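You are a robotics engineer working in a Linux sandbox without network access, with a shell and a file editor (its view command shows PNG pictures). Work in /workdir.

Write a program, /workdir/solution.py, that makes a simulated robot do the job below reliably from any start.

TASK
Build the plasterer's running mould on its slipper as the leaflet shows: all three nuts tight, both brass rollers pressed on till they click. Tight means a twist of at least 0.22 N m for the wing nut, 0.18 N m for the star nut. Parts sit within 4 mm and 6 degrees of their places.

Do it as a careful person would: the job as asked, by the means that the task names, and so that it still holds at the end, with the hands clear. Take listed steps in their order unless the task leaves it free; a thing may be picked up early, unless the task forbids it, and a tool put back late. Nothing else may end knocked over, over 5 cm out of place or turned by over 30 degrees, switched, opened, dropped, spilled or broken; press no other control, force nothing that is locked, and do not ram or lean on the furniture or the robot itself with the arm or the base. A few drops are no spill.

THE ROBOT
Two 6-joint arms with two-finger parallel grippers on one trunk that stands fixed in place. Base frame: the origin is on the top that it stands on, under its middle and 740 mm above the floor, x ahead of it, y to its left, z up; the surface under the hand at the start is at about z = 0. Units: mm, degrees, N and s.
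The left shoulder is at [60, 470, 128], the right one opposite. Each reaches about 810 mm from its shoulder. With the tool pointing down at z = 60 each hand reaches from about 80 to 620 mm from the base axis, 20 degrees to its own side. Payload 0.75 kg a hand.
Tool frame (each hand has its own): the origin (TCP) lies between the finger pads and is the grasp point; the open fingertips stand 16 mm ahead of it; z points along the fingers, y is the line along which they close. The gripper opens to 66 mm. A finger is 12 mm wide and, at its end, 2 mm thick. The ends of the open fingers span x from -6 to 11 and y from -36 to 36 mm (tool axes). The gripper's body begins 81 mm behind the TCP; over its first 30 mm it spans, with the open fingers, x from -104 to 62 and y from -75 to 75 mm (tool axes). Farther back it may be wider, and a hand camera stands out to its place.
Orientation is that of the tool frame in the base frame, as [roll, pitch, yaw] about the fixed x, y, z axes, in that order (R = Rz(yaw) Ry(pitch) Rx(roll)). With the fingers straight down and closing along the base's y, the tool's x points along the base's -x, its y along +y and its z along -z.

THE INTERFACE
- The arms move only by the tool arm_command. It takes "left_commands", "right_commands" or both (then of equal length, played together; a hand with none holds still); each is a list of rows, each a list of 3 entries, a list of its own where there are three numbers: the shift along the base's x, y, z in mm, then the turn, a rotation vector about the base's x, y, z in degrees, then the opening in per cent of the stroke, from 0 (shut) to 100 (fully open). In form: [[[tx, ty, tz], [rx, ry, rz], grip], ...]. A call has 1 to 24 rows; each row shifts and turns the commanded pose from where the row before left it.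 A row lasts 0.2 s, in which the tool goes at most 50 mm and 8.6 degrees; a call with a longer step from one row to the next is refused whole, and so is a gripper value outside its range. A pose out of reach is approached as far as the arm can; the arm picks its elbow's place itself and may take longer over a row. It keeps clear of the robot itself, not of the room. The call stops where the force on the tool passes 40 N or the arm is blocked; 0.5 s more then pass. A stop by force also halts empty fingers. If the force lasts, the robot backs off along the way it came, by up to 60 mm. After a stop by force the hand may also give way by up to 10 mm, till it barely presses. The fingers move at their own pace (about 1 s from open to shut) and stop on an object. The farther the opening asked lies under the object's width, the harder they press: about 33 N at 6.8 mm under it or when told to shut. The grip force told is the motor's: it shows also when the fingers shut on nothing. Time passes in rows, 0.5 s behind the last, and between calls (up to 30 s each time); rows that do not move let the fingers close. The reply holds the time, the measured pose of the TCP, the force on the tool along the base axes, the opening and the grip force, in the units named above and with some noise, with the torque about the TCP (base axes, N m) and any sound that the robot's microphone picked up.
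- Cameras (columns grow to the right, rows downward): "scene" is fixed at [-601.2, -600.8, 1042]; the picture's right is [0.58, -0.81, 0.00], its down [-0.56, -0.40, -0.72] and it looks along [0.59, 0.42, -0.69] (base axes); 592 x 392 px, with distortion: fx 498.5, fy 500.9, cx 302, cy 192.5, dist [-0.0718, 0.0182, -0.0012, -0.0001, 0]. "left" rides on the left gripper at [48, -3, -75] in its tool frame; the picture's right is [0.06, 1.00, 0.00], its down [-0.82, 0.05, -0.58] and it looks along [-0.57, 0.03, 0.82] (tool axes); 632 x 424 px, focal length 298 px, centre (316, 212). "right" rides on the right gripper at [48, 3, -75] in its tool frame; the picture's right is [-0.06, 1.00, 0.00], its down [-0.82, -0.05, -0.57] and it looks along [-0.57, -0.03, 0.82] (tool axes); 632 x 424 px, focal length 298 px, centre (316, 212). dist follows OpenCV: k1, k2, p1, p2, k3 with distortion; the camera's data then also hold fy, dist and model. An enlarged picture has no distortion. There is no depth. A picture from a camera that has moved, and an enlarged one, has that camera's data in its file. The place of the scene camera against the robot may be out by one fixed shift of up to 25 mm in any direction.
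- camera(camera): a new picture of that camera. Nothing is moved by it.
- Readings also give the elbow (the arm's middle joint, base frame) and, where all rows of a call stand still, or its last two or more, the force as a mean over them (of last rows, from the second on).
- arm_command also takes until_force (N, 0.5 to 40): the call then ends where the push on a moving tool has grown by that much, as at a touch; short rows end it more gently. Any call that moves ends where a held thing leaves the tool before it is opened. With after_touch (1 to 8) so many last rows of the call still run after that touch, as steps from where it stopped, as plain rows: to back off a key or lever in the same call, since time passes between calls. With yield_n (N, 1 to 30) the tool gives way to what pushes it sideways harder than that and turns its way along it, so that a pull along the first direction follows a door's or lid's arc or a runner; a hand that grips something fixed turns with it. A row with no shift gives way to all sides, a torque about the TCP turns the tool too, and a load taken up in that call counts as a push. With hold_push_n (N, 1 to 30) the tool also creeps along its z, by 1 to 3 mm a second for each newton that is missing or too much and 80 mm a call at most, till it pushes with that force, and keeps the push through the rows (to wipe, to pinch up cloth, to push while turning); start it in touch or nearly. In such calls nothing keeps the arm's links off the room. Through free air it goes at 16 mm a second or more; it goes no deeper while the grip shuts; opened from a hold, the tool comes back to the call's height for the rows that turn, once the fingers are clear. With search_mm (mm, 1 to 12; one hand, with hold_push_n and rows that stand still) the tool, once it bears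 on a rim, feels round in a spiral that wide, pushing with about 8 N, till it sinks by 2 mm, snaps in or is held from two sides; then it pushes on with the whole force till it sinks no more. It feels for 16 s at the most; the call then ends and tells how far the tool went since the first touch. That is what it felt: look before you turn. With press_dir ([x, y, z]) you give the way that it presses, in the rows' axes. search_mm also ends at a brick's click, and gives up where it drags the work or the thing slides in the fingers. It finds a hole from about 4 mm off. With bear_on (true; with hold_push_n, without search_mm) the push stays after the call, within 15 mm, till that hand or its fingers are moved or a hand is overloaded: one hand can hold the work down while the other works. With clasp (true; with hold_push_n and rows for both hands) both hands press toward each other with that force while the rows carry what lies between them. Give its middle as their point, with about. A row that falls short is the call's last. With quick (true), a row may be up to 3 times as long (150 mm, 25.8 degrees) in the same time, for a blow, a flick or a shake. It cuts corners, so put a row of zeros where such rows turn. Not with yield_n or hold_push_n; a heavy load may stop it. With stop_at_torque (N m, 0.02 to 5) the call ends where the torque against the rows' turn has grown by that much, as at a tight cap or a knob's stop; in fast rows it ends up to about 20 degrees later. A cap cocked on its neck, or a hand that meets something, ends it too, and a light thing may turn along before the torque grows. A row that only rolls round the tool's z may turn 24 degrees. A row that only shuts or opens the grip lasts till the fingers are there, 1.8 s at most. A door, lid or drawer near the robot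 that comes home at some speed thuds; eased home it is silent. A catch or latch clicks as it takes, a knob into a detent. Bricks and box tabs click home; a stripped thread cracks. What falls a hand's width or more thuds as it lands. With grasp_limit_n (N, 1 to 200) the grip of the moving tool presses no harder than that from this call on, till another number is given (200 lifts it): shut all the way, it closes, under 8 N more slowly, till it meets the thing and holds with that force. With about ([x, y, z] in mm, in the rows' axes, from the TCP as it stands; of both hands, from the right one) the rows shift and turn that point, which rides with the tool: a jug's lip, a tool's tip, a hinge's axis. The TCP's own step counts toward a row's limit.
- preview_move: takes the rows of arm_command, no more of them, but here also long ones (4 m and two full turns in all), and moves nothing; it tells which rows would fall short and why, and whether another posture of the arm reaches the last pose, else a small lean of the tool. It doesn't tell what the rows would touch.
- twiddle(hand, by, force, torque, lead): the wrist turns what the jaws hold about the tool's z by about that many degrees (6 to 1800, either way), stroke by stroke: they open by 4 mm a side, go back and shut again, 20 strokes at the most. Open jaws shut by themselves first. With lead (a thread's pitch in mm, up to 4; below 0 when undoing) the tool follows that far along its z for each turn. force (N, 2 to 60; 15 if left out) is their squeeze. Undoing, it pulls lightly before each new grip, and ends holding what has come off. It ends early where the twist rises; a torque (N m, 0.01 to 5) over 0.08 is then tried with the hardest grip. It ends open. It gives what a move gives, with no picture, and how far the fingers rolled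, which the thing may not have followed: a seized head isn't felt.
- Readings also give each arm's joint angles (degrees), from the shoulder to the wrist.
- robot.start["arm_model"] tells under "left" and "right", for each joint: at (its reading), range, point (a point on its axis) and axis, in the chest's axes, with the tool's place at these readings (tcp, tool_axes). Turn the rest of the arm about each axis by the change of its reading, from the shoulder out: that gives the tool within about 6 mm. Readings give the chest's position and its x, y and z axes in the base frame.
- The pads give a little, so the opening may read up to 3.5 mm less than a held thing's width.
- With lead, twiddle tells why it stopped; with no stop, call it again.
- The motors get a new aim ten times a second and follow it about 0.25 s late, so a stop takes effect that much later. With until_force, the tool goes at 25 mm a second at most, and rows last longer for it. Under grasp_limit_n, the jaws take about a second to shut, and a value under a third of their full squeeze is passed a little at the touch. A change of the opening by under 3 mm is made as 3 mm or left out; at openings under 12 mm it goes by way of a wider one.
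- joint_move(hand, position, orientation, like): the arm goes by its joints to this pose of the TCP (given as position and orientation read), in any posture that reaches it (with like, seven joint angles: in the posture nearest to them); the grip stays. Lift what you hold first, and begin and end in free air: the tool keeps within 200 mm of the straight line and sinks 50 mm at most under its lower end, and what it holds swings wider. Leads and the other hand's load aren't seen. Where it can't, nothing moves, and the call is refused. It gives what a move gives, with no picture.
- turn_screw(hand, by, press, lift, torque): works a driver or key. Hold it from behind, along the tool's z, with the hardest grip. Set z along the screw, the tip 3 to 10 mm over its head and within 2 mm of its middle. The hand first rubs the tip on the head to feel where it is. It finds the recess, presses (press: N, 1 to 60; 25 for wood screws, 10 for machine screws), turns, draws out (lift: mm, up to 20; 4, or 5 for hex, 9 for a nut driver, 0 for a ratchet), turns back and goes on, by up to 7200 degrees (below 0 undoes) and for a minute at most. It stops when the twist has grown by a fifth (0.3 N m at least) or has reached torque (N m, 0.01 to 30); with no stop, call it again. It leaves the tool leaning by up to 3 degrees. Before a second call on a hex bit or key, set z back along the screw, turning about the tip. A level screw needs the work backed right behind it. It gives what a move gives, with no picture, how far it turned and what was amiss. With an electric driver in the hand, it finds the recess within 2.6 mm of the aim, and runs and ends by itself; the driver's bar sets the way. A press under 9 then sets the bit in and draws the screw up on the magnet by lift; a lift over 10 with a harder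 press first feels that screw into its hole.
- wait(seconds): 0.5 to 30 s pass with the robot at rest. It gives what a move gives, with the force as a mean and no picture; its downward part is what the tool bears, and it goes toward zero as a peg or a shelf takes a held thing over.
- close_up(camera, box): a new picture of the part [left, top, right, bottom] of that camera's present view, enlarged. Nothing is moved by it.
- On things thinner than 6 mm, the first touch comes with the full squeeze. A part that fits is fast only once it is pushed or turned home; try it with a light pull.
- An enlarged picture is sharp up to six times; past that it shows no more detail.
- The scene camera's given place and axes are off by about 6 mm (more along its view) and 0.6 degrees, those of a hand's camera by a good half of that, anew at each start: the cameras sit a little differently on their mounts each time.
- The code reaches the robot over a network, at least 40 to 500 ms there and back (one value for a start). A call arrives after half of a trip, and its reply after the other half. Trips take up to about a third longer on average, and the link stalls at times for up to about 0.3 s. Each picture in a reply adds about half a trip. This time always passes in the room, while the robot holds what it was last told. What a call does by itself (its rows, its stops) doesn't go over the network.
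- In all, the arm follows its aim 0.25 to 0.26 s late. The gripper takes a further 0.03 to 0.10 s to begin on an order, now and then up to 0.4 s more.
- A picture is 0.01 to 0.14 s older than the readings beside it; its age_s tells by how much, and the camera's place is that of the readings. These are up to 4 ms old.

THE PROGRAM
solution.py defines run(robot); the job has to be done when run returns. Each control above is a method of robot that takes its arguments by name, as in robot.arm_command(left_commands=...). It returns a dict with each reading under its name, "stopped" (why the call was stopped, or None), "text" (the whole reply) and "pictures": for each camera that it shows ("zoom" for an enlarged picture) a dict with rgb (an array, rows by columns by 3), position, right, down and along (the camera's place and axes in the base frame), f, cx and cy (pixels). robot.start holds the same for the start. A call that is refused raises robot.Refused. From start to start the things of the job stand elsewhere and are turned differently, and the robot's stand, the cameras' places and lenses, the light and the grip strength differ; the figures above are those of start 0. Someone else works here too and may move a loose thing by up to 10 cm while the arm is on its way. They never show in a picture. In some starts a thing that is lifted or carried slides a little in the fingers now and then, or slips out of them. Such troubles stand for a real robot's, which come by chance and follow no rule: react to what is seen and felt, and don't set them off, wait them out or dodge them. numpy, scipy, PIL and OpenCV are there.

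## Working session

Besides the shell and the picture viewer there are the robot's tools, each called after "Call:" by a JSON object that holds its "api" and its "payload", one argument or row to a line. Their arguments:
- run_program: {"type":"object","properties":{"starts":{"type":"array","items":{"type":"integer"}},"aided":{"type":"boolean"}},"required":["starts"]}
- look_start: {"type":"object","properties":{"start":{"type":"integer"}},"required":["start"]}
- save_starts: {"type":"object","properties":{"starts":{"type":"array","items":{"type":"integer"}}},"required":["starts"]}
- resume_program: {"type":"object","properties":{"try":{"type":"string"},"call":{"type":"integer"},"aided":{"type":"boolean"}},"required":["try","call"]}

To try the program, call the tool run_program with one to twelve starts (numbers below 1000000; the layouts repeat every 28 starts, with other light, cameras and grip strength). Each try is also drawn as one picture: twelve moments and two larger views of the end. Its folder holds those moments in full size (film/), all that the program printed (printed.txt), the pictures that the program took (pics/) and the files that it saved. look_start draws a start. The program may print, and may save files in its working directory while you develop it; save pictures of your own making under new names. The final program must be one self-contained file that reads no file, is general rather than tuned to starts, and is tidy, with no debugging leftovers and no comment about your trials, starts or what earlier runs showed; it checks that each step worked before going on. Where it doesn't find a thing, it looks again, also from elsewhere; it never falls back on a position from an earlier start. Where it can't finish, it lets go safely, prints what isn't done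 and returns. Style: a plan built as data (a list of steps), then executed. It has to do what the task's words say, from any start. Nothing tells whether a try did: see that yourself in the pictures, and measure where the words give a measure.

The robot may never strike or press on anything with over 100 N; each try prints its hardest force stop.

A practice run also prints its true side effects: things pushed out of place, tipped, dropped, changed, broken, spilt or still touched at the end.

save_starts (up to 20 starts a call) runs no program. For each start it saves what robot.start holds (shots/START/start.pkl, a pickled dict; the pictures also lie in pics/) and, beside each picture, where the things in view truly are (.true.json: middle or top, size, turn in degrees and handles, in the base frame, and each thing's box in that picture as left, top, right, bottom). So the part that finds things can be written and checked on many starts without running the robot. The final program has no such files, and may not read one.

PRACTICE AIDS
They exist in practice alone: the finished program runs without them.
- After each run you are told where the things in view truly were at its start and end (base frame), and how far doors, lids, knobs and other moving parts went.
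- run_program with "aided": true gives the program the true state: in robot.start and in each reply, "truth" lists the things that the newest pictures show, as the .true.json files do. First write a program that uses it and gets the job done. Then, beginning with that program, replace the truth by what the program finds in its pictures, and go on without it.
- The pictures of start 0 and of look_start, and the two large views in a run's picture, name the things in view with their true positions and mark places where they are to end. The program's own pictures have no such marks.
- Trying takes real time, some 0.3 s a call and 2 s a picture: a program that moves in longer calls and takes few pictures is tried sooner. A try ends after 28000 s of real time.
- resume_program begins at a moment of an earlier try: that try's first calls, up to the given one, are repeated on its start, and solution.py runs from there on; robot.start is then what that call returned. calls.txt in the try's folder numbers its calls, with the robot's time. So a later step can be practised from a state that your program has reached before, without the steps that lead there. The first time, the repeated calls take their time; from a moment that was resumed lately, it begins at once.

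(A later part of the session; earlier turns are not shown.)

```bash
cd /workdir && cat src/e_arm.py src/f_cell.py
```

```text
# ---------------------------------------------------------------- an arm

class Trouble(Exception):
    """A step didn't go as planned."""


OPEN = 66.1
JOINT_ERROR = (1.0, 1.0, 1.0, 2.5, 2.5, 2.5)
BASE_ERROR = (4.0, 3.0, 1.5)
DRIFT = np.array([0.8, 0.8, 0.8, 0.2, 0.2, 0.2])
STIFFNESS = np.array([43.0, 265.0, 227.0, 10.4, 37.0, 10.4])
MOUNT_ERROR = (3.5, 3.5, 3.5, 0.35, 0.35, 0.35)
HAND_SKIN, LINK_SKIN = skin(HAND, 12), skin(LINK, 24)
FINGER_SKIN = np.vstack([skin(finger_shape(8)[0::4], 4.5), skin(finger_shape(8), 10)])


def finger_skin(opening):
    return FINGER_SKIN + np.outer(np.sign(FINGER_SKIN[:, 1]), Y) * (opening - 8) / 2


def give(q):
    """How far each joint's aim lies off its reading by gravity, and how much more either way by friction."""
    forearm = np.sin(np.radians(q[1] + q[2]))
    sag = -np.array([0, 0.97 * np.sin(np.radians(q[1] + 31)) + 0.33 * forearm, 0.39 * forearm, 0, 0, 0])
    return sag, np.array([0.16, 0.11 + 0.64 * abs(sag[1]), 0.48, 0.13, 0.19, 0.14])


def reading(reply, side):
    axes = Rotation.from_euler("xyz", reply[side + "_orientation"], degrees=True).as_matrix()
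    return pose(reply[side + "_position"], axes)


class Arm:
    """An arm: where it truly is for its readings, and how to get it somewhere in spite of its friction."""

    def __init__(self, cell, side):
        self.cell, self.side, self.belief = cell, side, cell.belief
        self.sign = 1 if side == "left" else -1
        self.shoulder = np.array([60.0, 470.0 * self.sign, 128.0])
        self.errors = np.zeros(15)
        self.slots = self.belief.enrol(self, np.r_[JOINT_ERROR, BASE_ERROR, DRIFT])
        start = cell.robot.start
        self.read = reading(start, side)
        self.q = inverse(self.shoulder, self.read)
        self.aim = inverse(self.shoulder, pose(self.read[:3, 3] + 5 * Z, downward(0)))
        self.doubt = np.full(6, 0.05)
        self.opening = self.grip = OPEN
        self.load, self.clamp, self.short = None, 0.0, False
        self.fingers = Body(self.belief, "fingers", finger_shape(OPEN))
        self.fingers.put(self, self.pose, np.zeros(6))
        self.view = Picture(start["pictures"][side])
        self.mount = inv(self.read) @ self.view.told
        self.camera = Body(self.belief, "camera", [])
        self.camera.put(self, self.pose @ self.mount, MOUNT_ERROR)

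    def chain(self, q):
        T, points, axes = forward(self.shoulder + self.errors[6:9], q + self.errors[:6])
        return T @ nudge(self.errors[9:]), points, axes

    @property
    def pose(self):
        return self.chain(self.q)[0]

    def joints(self, T):
        """The readings at which the tool truly has this pose."""
        return inverse(self.shoulder + self.errors[6:9], T @ inv(nudge(self.errors[9:]))) - self.errors[:6]

    def rows(self):
        T, points, axes = self.chain(self.q)
        rows = np.zeros((6, len(self.belief.cov)))
        rows[:, self.slots] = np.c_[np.radians(np.c_[np.cross(points, axes), axes].T), np.eye(6)[:, :3], twists(T)]
        return rows

    def correct(self, step):
        self.errors += step

    def links(self, q):
        """The poses of the tool, the forearm and the upper arm."""
        T, points, axes = self.chain(q)
        poses = [T]
        for a, b in ((points[2], points[3]), (points[1], points[2])):
            poses.append(pose(a, np.c_[unit(b - a), axes[1], np.cross(unit(b - a), axes[1])]))
        return poses

    def spare(self, q, opening):
        """How far the hand stays outside the zone that the robot keeps clear round its own shoulder."""
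        T = forward(self.shoulder, q)[0]
        if norm(T[:2, 3] - self.shoulder[:2]) > 330:
            return 100.0
        points = at(T, np.vstack([finger_skin(opening), HAND_SKIN]))
        out = np.linalg.norm(points[:, :2] - self.shoulder[:2], axis=1)
        return float(np.hypot(out, 1.33 * (points[:, 2] - 47).clip(0)).min() - 109)

    def shapes(self):
        tool, forearm, upper = self.links(self.q)
        return [(self.fingers.solids, tool), (HAND, tool), (LINK, forearm), (LINK, upper)]

    def note(self, read, opening=None):
        """Take a new reading. What was learnt of the error near the last pose fades with the way gone."""
        step = step_of(inv(self.read) @ read)
        keep = np.exp(-norm(step[:3]) / 500 - norm(step[3:]) / 150)
        drift = slice(self.slots.stop - 6, self.slots.stop)
        self.errors[9:] *= keep
        self.belief.cov[drift] *= keep
        self.belief.cov[:, drift] *= keep
        self.belief.cov[drift, drift] += np.diag(DRIFT ** 2 * (1 - keep ** 2))
        self.read, self.q = read, inverse(self.shoulder, read)
        if opening is not None and opening != self.opening:
            self.opening, self.fingers.solids = opening, finger_shape(opening)

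    def snap(self, box=None):
        robot = self.cell.robot
        reply = robot.camera(camera=self.side) if box is None else robot.close_up(camera=self.side, box=box)
        picture = Picture(reply["pictures"][self.side if box is None else "zoom"])
        self.note(picture.told @ inv(self.mount))
        return picture

    def send(self, rows, **options):
        """Play (shift, turn) rows at the present grip; gives the last reply."""
        share = float(np.clip(100 * self.grip / OPEN, 0, 100))
        rows = [[[float(v) for v in shift], [float(v) for v in spin], share] for shift, spin in rows]
        for first in range(0, len(rows), 24):
            reply = self.cell.call("arm_command", **{self.side + "_commands": rows[first:first + 24]}, **options)
            if reply["stopped"]:
                break
        self.short = "out of reach" in reply["text"]
        for arm in self.cell.arms if reply["stopped"] else [self] * self.short:
            arm.aim, arm.doubt = arm.q + give(arm.q)[0] * (not reply["stopped"]), np.full(6, 0.5)
        if self.load is not None and (self.opening < 0.6 * self.clamp - 1 or "left the tool" in str(reply["stopped"])):
            thing, self.load = self.load, None
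            thing.lose()
            raise Trouble("the %s slipped out of the fingers" % thing.name)
        return reply

    def pause(self, rows=1, **options):
        return self.send([(np.zeros(3), np.zeros(3))] * rows, **options)

    def set_grip(self, width, **options):
        self.grip = width
        return self.pause(**options)

    def strain(self, force, point):
        """The degrees by which each joint's aim has to lead for a force at a point of the tool's frame."""
        T, points, axes = self.chain(self.q)
        return np.degrees(np.cross(axes, at(T, point) - points) @ force / 1000 / STIFFNESS)

    def follow(self, path, pace=30.0, free=True, push=np.zeros(6), **options):
        """Go through joint readings, leading each joint by its sag, its friction and a push.
        A free move shows where the robot's aim really lies."""
        last, aims, way = self.q, [self.aim], np.zeros(6)
        for q in path:
            going = np.abs(q - last) > 0.05
            way = np.where(going, np.sign(q - last), way)
            last = np.where(going, q, last)
            sag, play = give(q)
            aims.append(q + sag + way * (play - 0.04) + push)
        poses = [forward(self.shoulder, aims[0])[0]]
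        for a, b in zip(aims, aims[1:]):
            count = int(np.abs(b - a).max() > 0.005)
            new = []
            while count:
                new = [forward(self.shoulder, a + (b - a) * k / count)[0] for k in range(1, count + 1)]
                steps = np.array([step_of(inv(A) @ B) for A, B in zip(poses[-1:] + new, new)])
                excess = max(np.linalg.norm(steps[:, :3], axis=1).max() / pace, np.linalg.norm(steps[:, 3:], axis=1).max() / 8.3)
                if excess <= 1:
                    break
                count = int(count * excess) + 1
            poses += new
        self.aim = aims[-1]
        before = poses[max(len(poses) - 2, 0)]
        easing = (0.55, 0.87) if norm(before[:3, 3] - poses[-1][:3, 3]) > 14 else ()
        poses = (poses[:-1] or poses) + [blend(before, poses[-1], share) for share in easing] + poses[-1:]
        reply = self.send([(B[:3, 3] - A[:3, 3], turn_of(B[:3, :3] @ A[:3, :3].T)) for A, B in zip(poses, poses[1:])], **options)
        self.doubt += 0.001 + 0.0003 * np.abs(aims[-1] - aims[0]).max()
        if free and not reply["stopped"] and not self.short:
            miss = self.q - path[-1]
            gain = self.doubt / (self.doubt + 0.035) * ((way != 0) | (np.abs(miss) > 0.15))
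            self.aim = self.aim + gain * np.clip(miss, -2, 2)
            self.doubt = self.doubt * (1 - gain) + 0.1 * miss ** 2 * (np.abs(miss) > 0.5)
        return reply

    def bear(self, force, point=(3.15, 0, 15.5)):
        """Push with a force from where the hand stands; with none, it stands easy."""
        lead = self.strain(np.array(force, float), point)
        lead += np.clip(4 * lead, -1, 1) * give(self.q)[1]
        return self.follow([self.q], free=False, push=lead)

    def roll(self, by, rate=23.0, **options):
        """Turn the hand round its own axis by the last joint alone."""
        count, axis = int(abs(by) / rate) + 1, forward(self.shoulder, self.aim)[0][:3, 2]
        self.aim = self.aim + np.eye(6)[5] * by
        return self.send([(np.zeros(3), axis * by / count)] * count, **options)

    def straight(self, T, spacing=8.0):
        """Joint readings along the straight way to a pose."""
        start = self.pose
        step = step_of(inv(start) @ T)
        count = int(max(norm(step[:3]) / spacing, norm(step[3:]) / 6)) + 1
        return [np.clip(self.joints(blend(start, T, k / count)), JOINT_LOW, JOINT_HIGH) for k in range(1, count + 1)]

    def line(self, T, pace=12.0, **options):
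        return self.follow(self.straight(T, 0.8 * pace), pace + 8, **options)

    def settle(self, T, within=0.8, point=(0, 0, 8), tries=8):
        """Ease a point of the tool's frame to where the pose has it; tells whether it got there."""
        for left in range(tries, -1, -1):
            miss = at(T, point) - at(self.pose, point)
            if norm(miss * (1, 1, 0.6)) < within and norm(turn_of(T[:3, :3] @ self.pose[:3, :3].T)) < 0.5 + within:
                return True
            if left:
                self.line(T)
        return False


# ---------------------------------------------------------------- the work cell

SHAPES = {"slipper": slipper_shape(), "stock": stock_shape(), "template": template_shape(), "brace": brace_shape(),
          "washer": washer_shape(), "wing nut": wing_shape(), "star nut": star_shape(), "roller": roller_shape(),
          "tray": tray_shape(), "socket": socket_shape(), "hanger": hanger_shape(), "leaflet": leaflet_shape()}
SKINS = {kind: skin(solids, 7) for kind, solids in SHAPES.items() if kind != "leaflet"}
PAIRED = ("brace", "washer", "wing nut", "roller")
SIZE_ERROR = 0.4
TRUNK = (trunk_shape(), np.eye(4))


class Cell:
    """The robot among the things: looking at them, and moving between them without touching any."""

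    def __init__(self, robot):
        self.robot, self.belief, self.rng = robot, Belief(), np.random.default_rng(0)
        self.left, self.right = self.arms = Arm(self, "left"), Arm(self, "right")
        self.things = [Body(self.belief, kind, solids) for kind, solids in SHAPES.items()
                       for _ in range(2 if kind in PAIRED else 1)]
        for arm in self.arms:
            self.fit(arm.view, arm, arm.fingers)

    def all(self, kind):
        return [thing for thing in self.things if thing.name == kind]

    def one(self, kind):
        return self.all(kind)[0]

    def other(self, arm):
        return self.right if arm is self.left else self.left

    def call(self, control, **arguments):
        reply = getattr(self.robot, control)(**arguments)
        for arm in self.arms:
            arm.note(reading(reply, arm.side), reply[arm.side + "_opening"])
        return reply

    def around(self, arm, *skip):
        """The shapes of all that is in an arm's way."""
        return ([thing.shape for thing in self.things if thing.known and thing not in skip]
                + self.other(arm).shapes() + [TRUNK])

    def landmarks(self, thing):
        """The larger things near a thing, which show where a camera is."""
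        return [body for body in self.things if body.name in ("slipper", "tray", "stock", "brace")
                and body is not thing and body.known and not isinstance(body.parent, Arm)
                and norm(body.pose[:3, 3] - thing.pose[:3, 3]) < 200]

    # ---- looking

    def measure(self, picture, arm, thing, slack=np.zeros(6)):
        others = self.around(arm, thing) + ([] if thing is arm.fingers else [arm.fingers.shape])
        sight = at(inv(thing.pose), arm.camera.pose[:3, 3]) * SIZE_ERROR / np.ptp(SKINS.get(thing.name, [0, 400]), axis=0).max()
        spread = self.belief.spread(thing, arm.camera) + np.diag(np.square(slack))
        spread[:3, :3] += np.outer(sight, sight)
        return match(picture, arm.camera.pose, thing.shape, others, spread, self.rng), spread

    def fit(self, picture, arm, thing, slack=None):
        """Learn a thing's pose from a picture. True if it is seen, False if it is missed, None if it is out of sight.
        With a slack it is also looked for that much farther off."""
        found, spread = self.measure(picture, arm, thing)
        if found is None or found.count < 15:
            return None
        surprise = found.step @ np.linalg.solve(spread, found.step)
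        good = found.quality >= 0.6 and surprise < min(6 + found.count / 8, 20)
        if slack is not None and (not good or found.quality < 0.8):
            wider, wide = self.measure(picture, arm, thing, np.array(slack, float))
            if wider is not None and wider.count >= 15 and wider.quality >= max(0.6, found.quality + 0.12 * good):
                thing.loosen(slack)
                found, spread, good = wider, wide, True
        if good:
            self.belief.learn(thing, arm.camera, spread, found.step, found.weight)
        return good

    def frame(self, arm, points):
        """The box of a hand camera's view round some points; None where enlarging would gain little."""
        p = at(inv(arm.camera.pose), points)
        size = arm.view.size.astype(float)
        pixels = arm.view.project(arm.camera.pose, points)[0]
        share = max((np.ptp(pixels, axis=0) / size).max() * 1.25, arm.view.f / np.median(p[:, 2]) / 5.5, 1 / 6)
        if share > 0.8 or p[:, 2].min() < 20:
            return None
        middle = np.clip((pixels.min(0) + pixels.max(0)) / 2, size * share / 2, size * (1 - share / 2))
        return [int(v) for v in np.r_[middle - size * share / 2, middle + size * share / 2]]

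    def look(self, arm, things, points=None, slacks={}):
        """Take a picture, enlarged round the points if given, and fit the things in it in turn."""
        picture = arm.snap(None if points is None else self.frame(arm, points))
        return {thing: self.fit(picture, arm, thing, slacks.get(thing)) for thing in things if thing.known}

    # ---- keeping clear

    def room(self, arm, path, obstacles, opening=None, load=None, within=25.0, floor=0.0):
        """The least gaps that an arm keeps along joint readings: that of fingers and load, and that of the rest."""
        opening = arm.opening if opening is None else opening
        tips = np.vstack([finger_skin(opening)] + ([] if load is None else [load]))
        poses = [arm.links(q) for q in path]
        groups = (np.vstack([at(p[0], tips) for p in poses]),
                  np.vstack([at(p[0], HAND_SKIN) for p in poses] + [at(p[1], LINK_SKIN) for p in poses]))
        fingers, rest = (min(gaps(points, obstacles, within).min(), points[:, 2].min() - floor) for points in groups)
        return np.array([fingers, min(rest, 9 + min(arm.spare(q, opening) for q in path))])

    def sweep(self, arm, a, b):
        count = int(np.abs((b - a) * (9, 9, 6, 5, 5, 2)).sum() / 14) + 2
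        return np.linspace(a, b, count)

    def raised(self, arm, q):
        """Ways of getting higher from a posture: straight up, or by the shoulder alone."""
        T, ways = arm.chain(q)[0], [(0.0, q)]
        for rise in (25, 50, 80, 115, 155, 200, 260):
            up = arm.joints(moved(T, Z * rise))
            if joint_room(up) > -0.1 and np.abs(up - q).max() < 75:
                ways.append((rise, up))
            swung = q - np.eye(6)[1] * np.degrees(rise / max(norm(T[:2, 3] - arm.shoulder[:2]), 200))
            if joint_room(swung) > -0.1:
                ways.append((1.3 * rise + 10, swung))
        return ways

    def route(self, arm, goal):
        """Joint readings that lead to the goal clear of everything, as low as can be; None if there are none."""
        obstacles = self.around(arm, arm.load)
        load = None if arm.load is None else at(arm.load.local, SKINS[arm.load.name])
        start = np.clip(arm.q, JOINT_LOW, JOINT_HIGH)
        wanted = np.array([14.0, 16.0])
        ends = [np.minimum(self.room(arm, [q], obstacles, load=load) - 1.5, wanted) for q in (start, goal)]
        known = {}

        def clear(a, b, least):
            key = (a.tobytes(), b.tobytes(), least.tobytes())
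            if key not in known:
                steps = self.sweep(arm, a, b)
                known[key] = all((self.room(arm, steps[k::4], obstacles, load=load, within=16) >= least).all()
                                 for k in (2, 0, 1, 3) if len(steps) > k)
            return known[key]

        pairs = sorted(((ra + rb, a, b) for ra, a in self.raised(arm, start) for rb, b in self.raised(arm, goal)),
                       key=lambda pair: pair[0])
        for margin in (wanted, 0.4 * wanted):
            for rise, a, b in pairs:
                least = np.minimum(margin, np.minimum(ends[0] if a is start else margin, ends[1] if b is goal else margin))
                if norm((b - a) * (9, 9, 6, 5, 5, 2)) > 90:
                    least = np.maximum(least, 0.6 * margin)
                if clear(start, a, np.minimum(ends[0], margin)) and clear(b, goal, np.minimum(ends[1], margin)) and clear(a, b, least):
                    return [a, b, goal]
        for _ in range(150):
            _, a, b = pairs[self.rng.integers(len(pairs))]
            via = np.clip((a + b) / 2 + self.rng.normal(size=6) * (15, 15, 20, 25, 25, 25) - (0, 12, 0, 0, 0, 0), JOINT_LOW, JOINT_HIGH)
            least = np.minimum(0.5 * wanted, np.minimum(*ends))
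            if all(clear(p, q, least) for p, q in ((start, a), (b, goal), (a, via), (via, b))):
                return [a, via, b, goal]
        return None

    def travel(self, arm, T):
        goal = np.clip(arm.joints(T), JOINT_LOW, JOINT_HIGH)
        path = self.route(arm, goal)
        if path is None and not self.parked(self.other(arm)):
            self.park(self.other(arm))
            path = self.route(arm, goal)
        if path is None:
            raise Trouble("the %s arm has no clear way" % arm.side)
        reply = arm.follow(path)
        if reply["stopped"] or norm(arm.pose[:3, 3] - T[:3, 3]) > 25:
            raise Trouble("the %s arm was held up on its way: %s" % (arm.side, reply["stopped"]))

    def home(self, arm):
        return pose((330, 400 * arm.sign, 260), downward(-30 * arm.sign))

    def parked(self, arm):
        return norm(arm.pose[:3, 3] - self.home(arm)[:3, 3]) < 40

    def park(self, arm):
        if not self.parked(arm):
            path = self.route(arm, arm.joints(self.home(arm)))
            if path is None:
                raise Trouble("the %s arm can't get out of the way" % arm.side)
            arm.follow(path)

    def reaches(self, arm, T):
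        """Whether the robot itself finds a pose clear of its own body, with a little to spare."""
        q = arm.joints(T)
        if arm.spare(q, arm.opening) > 18:
            return True
        sag, play = give(q)
        aim = q + sag + play * np.sign(q - arm.joints(moved(T, Z * 5)))
        poses = [forward(arm.shoulder, a)[0] for a in np.linspace(arm.aim, aim, 5)]
        poses[-1] = moved(poses[-1], unit((arm.shoulder - poses[-1][:3, 3]) * (1, 1, 0)) * 1.5)
        rows = [[[float(v) for v in B[:3, 3] - A[:3, 3]], [float(v) for v in turn_of(B[:3, :3] @ A[:3, :3].T)], 100.0]
                for A, B in zip(poses, poses[1:])]
        return "4" not in self.robot.preview_move(**{arm.side + "_commands": rows})["text"].split("(")[0]

    def viewpoints(self, arm, points, distance, slopes=(25, 40, 55, 70, 85), liking=lambda ray: 0.0):
        """Tool poses from which a hand's camera sees some points, the best first."""
        points = np.atleast_2d(points)
        middle, obstacles, rated = points.mean(0), self.around(arm, arm.load), []
        for heading in range(0, 360, 15):
            for slope in slopes:
                ray = turn(Z * heading) @ turn(Y * slope) @ X
                for far in (distance, 1.3 * distance):
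                    for axes, cost in ((downward(heading, slope - 55), 0.0), (downward(heading + 180, 125 - slope), 0.3)):
                        T = pose(middle - far * ray - axes @ arm.camera.local[:3, 3], axes)
                        q = arm.joints(T)
                        if joint_room(q) > 1 and q[2] > 30 and T[2, 3] > 35:
                            cost += far / distance + np.abs(q - arm.q).max() / 300 + abs(q[3]) / 150 - liking(ray)
                            rated.append((cost, len(rated), T, q))
        best = []
        for cost, _, T, q in sorted(rated)[:90]:
            eye = at(T, arm.camera.local[:3, 3])
            depth = cast(obstacles + [(arm.fingers.solids, T)], eye, unit(points - eye))[0]
            hidden = (depth < np.linalg.norm(points - eye, axis=1) - 14).mean()
            if hidden < 0.7 and self.room(arm, [q], obstacles).min() >= 20:
                best.append((cost + 4 * hidden, len(best), T))
            if len(best) >= 12:
                break
        return [T for _, _, T in sorted(best)]

    def go_and_see(self, arm, points, distance, **wishes):
        for T in self.viewpoints(arm, points, distance, **wishes)[:4]:
            if self.route(arm, arm.joints(T)) is not None and self.reaches(arm, T):
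                self.travel(arm, T)
                arm.pause(2)
                return True
        return False
```

```bash
cd /workdir && cat src/g_hands.py
```

```text
# ---------------------------------------------------------------- grips

Grip = namedtuple("Grip", "pose width cost")
Move = namedtuple("Move", "cost grip goal opening")
SLID, NUDGED = (2, 2, 2, 5, 5, 5), (3, 3, 0.3, 0.3, 0.3, 4)
PADS = np.array([3.15, 0.0, 10.5])


def pinch(point, heading, lean):
    """The tool's pose with the ends of its pads on both sides of a point."""
    axes = downward(heading, lean)
    return pose(point - axes @ PADS, axes)


def grips(point, width, headings, leans, cost=0.0):
    return [Grip(pinch(np.array(point, float), heading, lean), width, cost + (lean / 35) ** 2)
            for heading in headings for lean in leans]


def low_grips(above, width, headings, leans, cost=0.0):
    """Grips whose lowest corner stays that far above the thing's foot."""
    return [grip for lean in leans for grip in grips(
        Z * (above + 5 * np.sqrt(2) * np.cos(np.radians(abs(lean) - 45))), width, headings, [lean], cost)]


ALL_ROUND, LEANS = range(0, 360, 10), range(-56, 57, 4)
GRIPS = {
    "slipper": grips((41.7, 0, 17), 32.6, (90, 270), range(-12, 13, 6)),
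    "stock": grips((14, 0, 106), 18, (0, 180), range(-28, 29, 7)),
    "template": grips((-42.5, -10.75, 137), 2.5, (0, 180), range(-28, 29, 7)),
    "brace": grips((0, 23, 54), 15.8, (90, 270), range(-42, 43, 7)),
    "washer": low_grips(0.4, 21.5, ALL_ROUND, LEANS),
    "wing nut": [grip for off in range(-30, 31, 10) for grip in low_grips(2.0, 15, (90 + off, 270 + off), LEANS, (off / 25) ** 2)]
    + grips((0, 0, 16), 41, (0, 180), LEANS, 0.5),
    "star nut": [grip for off in range(-20, 31, 10) for grip in grips((0, 0, 22.5), 31, range(off, 360 + off, 60), LEANS, abs(off) / 30)],
    "roller": low_grips(4.0, 24, ALL_ROUND, LEANS),
}


def lowest(kind, T):
    return float(at(T, SKINS[kind])[:, 2].min())


def above(bodies, level):
    """Bodies without the solids that end at that level or below."""
    kept = [([solid for solid in solids if at(T, solid.corners)[:, 2].max() > level + 2], T) for solids, T in bodies]
    return [body for body in kept if body[0]]


def cached(function):
    """Remembers a function of a tool pose and further plain values."""
    known = {}

    def lookup(T, *rest):
        key = (tuple(np.round(T[:3].ravel() * 20).astype(int)), rest)
        if key not in known:
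            known[key] = function(T, *rest)
        return known[key]
    return lookup


# ---------------------------------------------------------------- taking and putting

class Hands:
    """Taking things and putting them somewhere."""

    def __init__(self, cell):
        self.cell = cell

    @staticmethod
    def strain(arm, T):
        """How ill a tool pose suits an arm; infinite where it is out of reach."""
        q = arm.joints(T)
        if joint_room(q) < 1.0 or joint_room(arm.joints(moved(T, Z * 30))) < 0.3:
            return np.inf
        return 1.0 / joint_room(q) + 0.3 * (q[3] / 60) ** 2 + (max(50 - q[2], 0) / 30) ** 2 + 0.2 * (q[5] / 170) ** 2

    def crowding(self, arm, T, opening, obstacles, level):
        """How narrow it is for the hand to go straight down to a pose over a support; infinite if it can't."""
        if at(T, finger_skin(opening))[:, 2].min() < level - 0.3 or at(T, HAND_SKIN)[:, 2].min() < level + 9:
            return np.inf
        path = [arm.joints(moved(T, Z * rise)) for rise in (0, 6, 15, 30)]
        fingers, rest = self.cell.room(arm, path, obstacles, opening, within=16, floor=-16)
        return 3 / fingers + 12 / rest if fingers > 0.7 and rest > 4 else np.inf

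    def moves(self, arm, thing, start, goals, suits=None, later=()):
        """The ways for an arm to take a thing from a pose to one of the goals, the best first."""
        obstacles = [body.shape for body in self.cell.things if body.known and body is not thing] + [TRUNK, *later]
        levels = lowest(thing.name, start), max(lowest(thing.name, goals[0]), goals[0][2, 3])
        blocks = [above(obstacles, level) for level in levels]

        @cached
        def ending(T, width):
            cost = self.strain(arm, T) if suits is None or suits(T) else np.inf
            return cost + self.crowding(arm, T, width + 8, blocks[1], levels[1]) if cost < np.inf else cost

        rated = sorted((grip.cost + self.strain(arm, start @ grip.pose), k) for k, grip in enumerate(GRIPS[thing.name]))
        found, bound = [], np.inf
        for cost, k in rated:
            if cost + 2.1 >= bound:
                break
            grip, best = GRIPS[thing.name][k], (np.inf, OPEN)
            for slack in (5, 9, 14):
                opening = min(grip.width + slack, OPEN)
                crowding = self.crowding(arm, start @ grip.pose, opening, blocks[0], levels[0])
                if crowding == np.inf:
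                    break
                best = min(best, (cost + 5 / slack + crowding, opening))
            if best[0] + 0.9 < bound:
                more, n = min((ending(goal @ grip.pose, grip.width), n) for n, goal in enumerate(goals))
                if more < np.inf:
                    found.append(Move(best[0] + more, grip, goals[n], best[1]))
                    tight = min(arm.spare(arm.joints(T @ grip.pose), best[1]) for T in (start, goals[n])) < 12
                    bound = min(bound, found[-1].cost + 3 * tight)
        return sorted(found, key=lambda move: move.cost)

    def choose(self, arm, thing, start, goals, suits=None, later=()):
        """The best of those ways that the robot's own check passes too; None if there is none."""
        needed = -np.inf
        for move in self.moves(arm, thing, start, goals, suits, later):
            T = start @ move.grip.pose
            spare = arm.spare(arm.joints(T), move.opening)
            if spare > needed:
                if spare <= 18 and arm.load is None:
                    arm.set_grip(move.opening)
                if self.cell.reaches(arm, T):
                    return move
                needed = spare + 1
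        return None

    def watch(self, arm, thing, *others):
        """Look at a thing, first in the whole view with all round it and then enlarged."""
        cell = self.cell
        slacks = {thing: SLID if thing.parent is arm else NUDGED}
        seen = cell.look(arm, [*others, thing], slacks=slacks)[thing]
        points = at(thing.pose, SKINS[thing.name])
        if cell.frame(arm, points) is not None:
            seen = cell.look(arm, [thing], points, slacks)[thing]
        return seen

    def take(self, arm, thing, move):
        cell, grip = self.cell, move.grip
        top = at(thing.pose, SKINS[thing.name])[:, 2].max()
        hover = Z * max(top + 14 - at(thing.pose @ grip.pose, PADS)[2], 25)
        arm.set_grip(move.opening)
        cell.travel(arm, moved(thing.pose @ grip.pose, hover))
        arm.pause()
        if not self.watch(arm, thing, *cell.landmarks(thing)):
            raise Trouble("the %s isn't where it was" % thing.name)
        arm.settle(moved(thing.pose @ grip.pose, hover - Z * 4), 1.5)
        arm.line(moved(thing.pose @ grip.pose, Z * 4))
        cell.look(arm, [thing], at(thing.pose, SKINS[thing.name]))
        arm.settle(moved(thing.pose @ grip.pose, Z * 2), 1.0, tries=3)
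        arm.line(thing.pose @ grip.pose, free=False)
        off = step_of(inv(arm.pose) @ thing.pose @ grip.pose)
        arm.set_grip(0)
        if not -4.5 < arm.opening - grip.width < 3.5:
            raise Trouble("the fingers missed the %s" % thing.name)
        held = arm.pose @ nudge(off * (1, 0, 1, 0, 1, 0)) @ inv(grip.pose)
        thing.put(arm, held, (1.2, 0.6, 1.2, 1.5, 3, 2), arm.pose @ pose(PADS))
        arm.load, arm.clamp = thing, arm.opening

    def lift(self, arm, height):
        arm.line(moved(arm.pose, Z * height))

    def tool_for(self, arm, T):
        """The tool's pose that brings its load to this pose."""
        return T @ inv(arm.load.local)

    def let_go(self, arm, parent, T, spreads):
        """Open the fingers, note the load as resting in that pose, and rise clear of it."""
        thing = arm.load
        arm.set_grip(min(arm.opening + 9, OPEN))
        thing.put(parent, T, spreads)
        arm.load = None
        tips = at(arm.pose, finger_skin(arm.opening))[:, 2].min()
        self.lift(arm, max(at(T, SKINS[thing.name])[:, 2].max() + 16 - tips, 20))

    def lower(self, arm, goal, entry):
        """Let the load down in short, light steps; gives how far above the goal it stopped."""
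        thing = arm.load
        for step in (4, 4, 6, 7, 7, 7, 7, 7):
            before = thing.pose[2, 3] - goal[2, 3]
            arm.line(self.tool_for(arm, moved(goal, Z * max(min(before, entry) - step, -1.5))), 6, free=False)
            off = thing.pose[:3, 3] - goal[:3, 3]
            log('   lower', step_of(inv(goal) @ thing.pose))
            if off[2] < 0.7 or before - off[2] < 1.0:
                break
        return off[2]

    def sighting(self, arm, T, target):
        """A tool pose near this one from which the hand's camera sees some points past its load."""
        cell, thing = self.cell, arm.load
        obstacles, load = cell.around(arm, thing), at(thing.local, SKINS[thing.name])
        rated = []
        for heading in range(0, 360, 30):
            for far in (0, 12, 24):
                near = moved(T, turn(Z * heading) @ X * far)
                eye, q = at(near, arm.camera.local[:3, 3]), arm.joints(near)
                depth = cast(obstacles + [(arm.fingers.solids, near), (thing.solids, near @ thing.local)], eye, unit(target - eye))[0]
                hidden = (depth < np.linalg.norm(target - eye, axis=1) - 6).mean()
                if joint_room(q) > 0.5:
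                    rated.append((hidden + far / 100, len(rated), near, q))
        for _, _, near, q in sorted(rated):
            if cell.room(arm, [q], obstacles, load=load).min() > 7:
                return near
        return T

    def put(self, arm, parent, local, entry=0.0, mouth=(0, 0, 0)):
        """Bring the load to a pose on a thing or on the bench, and let go of it there.
        It starts to go onto a pin or into a hole at the height of entry, with the point that is its mouth."""
        cell, thing = self.cell, arm.load

        def goal(height=0.0):
            return moved(local if parent is None else parent.pose @ local, Z * height)

        def ring():
            return at(goal(entry), np.array(mouth) + [(x, y, 0) for x in (-7, 0, 7) for y in (-7, 0, 7)])

        def look(things, enlarged=True):
            points = np.vstack([at(thing.pose, SKINS[thing.name]), ring()]) if enlarged else None
            return cell.look(arm, things, points, {thing: SLID, parent: NUDGED})

        near = [body for body in cell.things if parent is not None and (
            body is parent or body.parent is parent and norm(body.pose[:3, 3] - goal()[:3, 3]) < 150)]
        cell.travel(arm, self.sighting(arm, self.tool_for(arm, goal(entry + 15)), ring()))
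        arm.pause()
        look(near + [thing], False)
        look(near + [thing])
        arm.line(self.tool_for(arm, goal(entry + 7)))
        for _ in range(3):
            look([thing] + near)
            arm.settle(self.tool_for(arm, goal(entry + 3)), 0.6 if entry else 1.0, at(thing.local, mouth))
            log('   aligned', step_of(inv(goal()) @ thing.pose))
            if self.lower(arm, goal(), entry) < max(entry - 3, 3.5):
                return self.let_go(arm, parent, goal(), (0.4, 0.4, 1.5, 0.5, 0.5, 1.5) if entry else (1, 1, 0.1, 0.1, 0.1, 2))
            arm.line(self.tool_for(arm, goal(entry + 5)))
            thing.loosen((0.5, 0.5, 0.5, 1, 1, 0.5))
        raise Trouble("the %s doesn't go on" % thing.name)
```

```bash
cd /workdir && cat src/j_job.py
```

```text
# ---------------------------------------------------------------- the job

Seat = namedtuple("Seat", "pose entry mouth turns")
Thread = namedtuple("Thread", "bottom pitch height ahead opening width torque")
STOCK_TOP = 146.5
THREADS = {"wing nut": Thread(bottom=39.0, pitch=1.25, height=20.5, ahead=66, opening=52, width=15, torque=0.5),
           "star nut": Thread(bottom=148.0, pitch=1.25, height=33.0, ahead=0, opening=46, width=31, torque=0.4)}
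SYMMETRY = {"washer": 10, "roller": 10, "wing nut": 180, "star nut": 60}


def seat_of(kind, sign):
    """Where a part goes on the slipper, on its left (+1) or right (-1); for a nut, where its thread takes."""
    return {"stock": Seat(flat(0, 0, 22), 18.0, (0, 0, -18), [0]),
            "brace": Seat(flat(42, 65.8 * sign, 22, 90 + 90 * sign), 31.0, (0, -41, 0), [0]),
            "washer": Seat(flat(42, 107 * sign, 34), 19.0, (0, 0, 0), ALL_ROUND),
            "wing nut": Seat(flat(42, 107 * sign, 46.5), 6.5, (0, 0, 0), ALL_ROUND),
            "template": Seat(flat(0, 0, 22), 16.5, (12, 0, 123.5), [0]),
            "star nut": Seat(flat(12, 0, 155), 7.0, (0, 0, 0), ALL_ROUND),
            "roller": Seat(flat(-50, 115 * sign, 26), 8.5, (0, 0, 0), ALL_ROUND)}[kind]


class Job(Hands):
    """The steps that the plan is made of."""

    def __init__(self, cell):
        super().__init__(cell)
        self.slipper, self.fitted = cell.one("slipper"), {}

    def loose(self, kind):
        return [thing for thing in self.cell.all(kind) if thing not in self.fitted.values()]

    def grab(self, arm, thing, move):
        self.cell.park(self.cell.other(arm))
        self.take(arm, thing, move)
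        self.lift(arm, {"stock": 40, "template": 25}.get(thing.name, 30))
        self.watch(arm, thing)
        log('in hand', thing.name, arm.opening, step_of(inv(move.grip.pose) @ inv(thing.local)))

    def rests(self, thing, arm):
        """Free spots to put a thing down at for another grip, the handiest first: (parent, x, y, z)."""
        spots = [(self.slipper, -10, 76 * arm.sign, 22)]
        if thing.name in SYMMETRY and ("stock", 1) in self.fitted:
            spots = [(self.slipper, 42, 0, STOCK_TOP)]
        bench = [(None, x, y * arm.sign, 0) for x in range(200, 381, 30) for y in range(200, 381, 30)]
        others = [body.shape for body in self.cell.things if body.known and body is not thing]
        bench = [spot for spot in bench if gaps(np.array([spot[1:]], float), others, 80)[0] > 40 + np.abs(SKINS[thing.name][:, :2]).max()]
        return spots + sorted(bench, key=lambda spot: np.hypot(spot[1] - 280, abs(spot[2]) - 260))[:2]

    def shift(self, arm, things, goals):
        """Have either arm put one of the things where this arm can bring it to one of the goals from."""
        cell, period = self.cell, SYMMETRY.get(things[0].name, 360)
        for parent, *spot in self.rests(things[0], arm):
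            base = np.eye(4) if parent is None else parent.pose
            rated = {heading: self.moves(arm, things[0], base @ flat(*spot, heading), goals)
                     for heading in range(0, period, 180 if period == 360 else 30)}
            rated = {heading: moves[0].cost for heading, moves in rated.items() if moves}
            poses = [base @ flat(*spot, a) for heading, cost in rated.items() if cost < min(rated.values()) + 0.6
                     for a in range(heading, 360, period)]
            for porter in (arm, cell.other(arm)) if poses else ():
                thing, move = self.best(porter, things, poses)
                if move is not None:
                    log('shift', porter.side, thing.name, spot, 'cost', move.cost, step_of(move.grip.pose), move.opening)
                    self.grab(porter, thing, move)
                    self.put(porter, parent, inv(base) @ move.goal)
                    self.watch(porter, thing, *cell.landmarks(thing))
                    return thing
        raise Trouble("neither hand can get at the %s" % things[0].name)

    def best(self, arm, things, goals):
        options = [(thing, self.choose(arm, thing, thing.pose, goals)) for thing in things]
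        return min(options, key=lambda option: np.inf if option[1] is None else option[1].cost)

    def goals(self, kind, arm):
        seat = seat_of(kind, arm.sign)
        return [self.slipper.pose @ seat.pose @ flat(0, 0, 0, a) for a in seat.turns]

    # ---- the steps

    def centre(self, kind, arm):
        """Draw the slipper to where each arm reaches its own half and both reach the middle."""
        cell, slipper = self.cell, self.slipper
        others = [body.shape for body in cell.things if body.known and body is not slipper] + [TRUNK]
        rated = []
        for x in range(196, 217, 4):
            for y in range(-20, 17, 4):
                for heading in (-6, -3, 0, 3, 6):
                    goal = flat(x, y, 0, heading)
                    points = np.vstack([at(blend(slipper.pose, goal, share), SKINS[kind][::3]) for share in (0.5, 1)])
                    cost = ((x - 208) / 8) ** 2 + ((y + 3) / 10) ** 2 + (heading / 4) ** 2
                    rated.append((cost + (16 - gaps(points, others, 16).min()) ** 2 / 12, len(rated), goal))
        goal = min(rated)[2]
        log('centre', step_of(goal), min(rated)[0])
        off = step_of(inv(goal) @ slipper.pose)
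        if norm(off[:2]) < 6 and abs(off[5]) < 3:
            return
        for hand in (arm, cell.other(arm)):
            move = self.choose(hand, slipper, slipper.pose, [goal])
            if move is not None:
                break
        else:
            raise Trouble("neither hand can get at the slipper")
        cell.park(cell.other(hand))
        self.take(hand, slipper, move)
        for _ in range(2):
            hand.line(self.tool_for(hand, goal), pace=8, free=False)
            hand.pause()
            slipper.loosen((1, 1, 0.3, 0.3, 0.3, 4))
            cell.look(hand, [slipper])
        self.let_go(hand, None, flat(*slipper.pose[:2, 3], 0, heading_of(slipper.pose)), (2, 2, 0.1, 0.05, 0.05, 2))
        self.lift(hand, 40)
        self.watch(hand, slipper)
        log('slipper', step_of(slipper.pose))

    def hand_over(self, kind, arm):
        """Put a part where this arm can take it, unless one is there already."""
        goals = self.goals(kind, arm)
        if self.best(arm, self.loose(kind), goals)[1] is None:
            self.shift(arm, self.loose(kind), goals)

    def fit(self, kind, arm):
        """Put a part in its place on this arm's side."""
        slipper, seat = self.slipper, seat_of(kind, arm.sign)
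        thing, move = self.best(arm, self.loose(kind), self.goals(kind, arm))
        if move is None:
            thing = self.shift(arm, self.loose(kind), self.goals(kind, arm))
            thing, move = self.best(arm, [thing], self.goals(kind, arm))
        if move is None:
            raise Trouble("the %s hand can't get at the %s" % (arm.side, kind))
        log('move', kind, 'cost', move.cost, step_of(move.grip.pose), move.opening)
        local = seat.pose @ flat(0, 0, 0, heading_of(inv(slipper.pose @ seat.pose) @ move.goal))
        self.grab(arm, thing, move)
        self.put(arm, slipper, local, seat.entry, seat.mouth)
        slipper.loosen((0.5, 0.5, 0, 0, 0, 0.3))
        seen = self.watch(arm, thing, slipper)
        off = step_of(inv(local) @ thing.local)
        log('seated', kind, seen, off)
        thing.put(slipper, slipper.pose @ local @ flat(0, 0, 0, off[5] * (kind in THREADS)), (0.3, 0.3, 0.3, 0.2, 0.2, 0.5))
        self.fitted[kind, arm.sign] = thing

    def touch(self, arm, spot, force):
        """Bear down with the shut fingertips at a tool pose in the slipper's frame."""
        cell, slipper = self.cell, self.slipper
        arm.set_grip(0)
        cell.travel(arm, moved(slipper.pose @ spot, Z * 22))
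        arm.pause()
        self.watch(arm, slipper)
        arm.settle(moved(slipper.pose @ spot, Z * 4), 1.0, FINGERTIPS)
        arm.line(moved(slipper.pose @ spot, -Z * 1.5), free=False)
        return arm.bear(-Z * force)

    def window(self, arm, nut, T, opening):
        """The longest run of readings through which the last joint turns the open hand clear of everything."""
        q, obstacles, runs = arm.joints(T), self.cell.around(arm, nut), [[]]
        for roll in range(-166, 167, 4):
            if (self.cell.room(arm, [np.r_[q[:5], roll]], obstacles, opening, within=10) > (1, 6)).all():
                runs[-1].append(roll)
            else:
                runs.append([])
        run = max(runs, key=len)
        if len(run) * 4 <= SYMMETRY[nut.name] + 8:
            raise Trouble("there is no room to turn the %s" % nut.name)
        return run[0], run[-1]

    def tighten(self, kind, arm):
        """Screw a nut down stroke by stroke and draw it tight, while the other hand holds the slipper."""
        cell, slipper, helper = self.cell, self.slipper, self.cell.other(arm)
        nut, thread = self.fitted[kind, arm.sign], THREADS[kind]
        self.touch(helper, flat(-12, 105 * helper.sign, 22) @ low_grips(0, 0, [90 * helper.sign], [25])[0].pose, HOLD)

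        def grip(height):
            return slipper.pose @ pose(np.r_[nut.local[:2, 3], height + thread.height], downward(heading_of(nut.local) + thread.ahead))

        def start():
            T = grip(nut.local[2, 3])
            roll = arm.joints(T)[5]
            return T @ flat(0, 0, 0, first + (roll - first) % SYMMETRY[kind] - roll)

        first, last = self.window(arm, nut, grip(thread.bottom), thread.opening)
        log('window', first, last)
        arm.set_grip(thread.opening)
        cell.travel(arm, moved(start(), Z * 25))
        arm.pause()
        self.watch(arm, nut, slipper)
        arm.settle(moved(start(), Z * 15), 1.0)
        snug, twist = False, 0.0
        for stroke in range(30):
            arm.settle(start(), 1.2, tries=3)
            arm.bear(0 * Z)
            arm.set_grip(0)
            before = arm.q[5]
            log('stroke', stroke, 'grip', arm.opening, 'q6 %.0f' % before, 'nut', nut.local[:3, 3], 'S', step_of(slipper.pose)[[0, 1, 5]])
            if not snug and arm.roll(last - arm.q[5], 12, stop_at_torque=0.12)["stopped"]:
                snug = True
                helper.bear(-Z * HOLD)
            if snug:
                arm.bear(-4 * Z)
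            while snug and twist < thread.torque and arm.q[5] < last:
                arm.roll(4)
                twist = arm.pause(2)[arm.side + "_torque"][2]
                log('   q6 %.0f twist %.2f' % (arm.q[5], twist), arm.opening)
            turned = arm.q[5] - before
            nut.local = moved(nut.local @ flat(0, 0, 0, -turned), -Z * thread.pitch * turned / 360)
            nut.loosen((0, 0, 0.2, 0, 0, 5 + 10 * snug))
            slipper.loosen((0.7, 0.7, 0, 0, 0, 0.3))
            arm.bear(0 * Z)
            arm.set_grip(thread.opening)
            if twist >= thread.torque:
                break
            arm.roll(arm.joints(start())[5] - arm.q[5])
            cell.look(arm, [slipper, nut], at(nut.pose, SKINS[kind]), {slipper: NUDGED, nut: (0, 0, 1, 0, 0, 25)})
            snug = snug and twist > 0.1
            if abs(arm.joints(start())[5] - arm.q[5]) > 20:
                arm.roll(arm.joints(start())[5] - arm.q[5])
        self.lift(arm, 35)
        self.lift(helper, 35)
        nut.loosen((0, 0, 1, 0, 0, 0))
        self.watch(arm, nut, slipper)
        log('tight', kind, twist, nut.local[:3, 3])

    def press(self, kind, arm):
        """Press a roller home on its pin with the fingertips."""
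        roller, slipper = self.fitted[kind, arm.sign], self.slipper
        rated = [(grip.cost + self.strain(arm, slipper.pose @ spot) + self.crowding(
            arm, slipper.pose @ spot, 0, self.cell.around(arm, roller), 22), k, spot)
            for k, grip in enumerate(low_grips(0, 0, range(0, 360, 30), [0]))
            for spot in [flat(*roller.local[:2, 3], roller.local[2, 3] + 18) @ grip.pose]]
        log('press', min(rated)[:2])
        self.touch(arm, min(rated)[2], 4)
        for force in (8, 12, 16, 20, 25, 30):
            reply = arm.bear(-Z * force)
            after = arm.pause(2)
            log('  force', force, after[arm.side + '_force'], at(inv(slipper.pose) @ arm.pose, FINGERTIPS), [k for k in reply if not k.startswith(('left', 'right'))])
            if "click" in reply["text"] + after["text"]:
                break
        self.lift(arm, 30)
        roller.loosen((0, 0, 3, 0, 0, 0))
        self.watch(arm, roller, slipper)
        log('pressed', step_of(roller.local))


HOLD = 12.0
FINGERTIPS = (3.15, 0, 15.5)

PLAN = [
    ("centre", "slipper", "left"),
    ("hand_over", "brace", "left"),
    ("fit", "stock", "left"),
    ("fit", "brace", "right"),
    ("fit", "brace", "left"),
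    ("fit", "washer", "right"),
    ("fit", "washer", "left"),
    ("fit", "wing nut", "right"),
    ("tighten", "wing nut", "right"),
    ("fit", "wing nut", "left"),
    ("tighten", "wing nut", "left"),
    ("fit", "template", "left"),
    ("fit", "star nut", "left"),
    ("tighten", "star nut", "left"),
    ("fit", "roller", "left"),
    ("press", "roller", "left"),
    ("fit", "roller", "right"),
    ("press", "roller", "right"),
]
```

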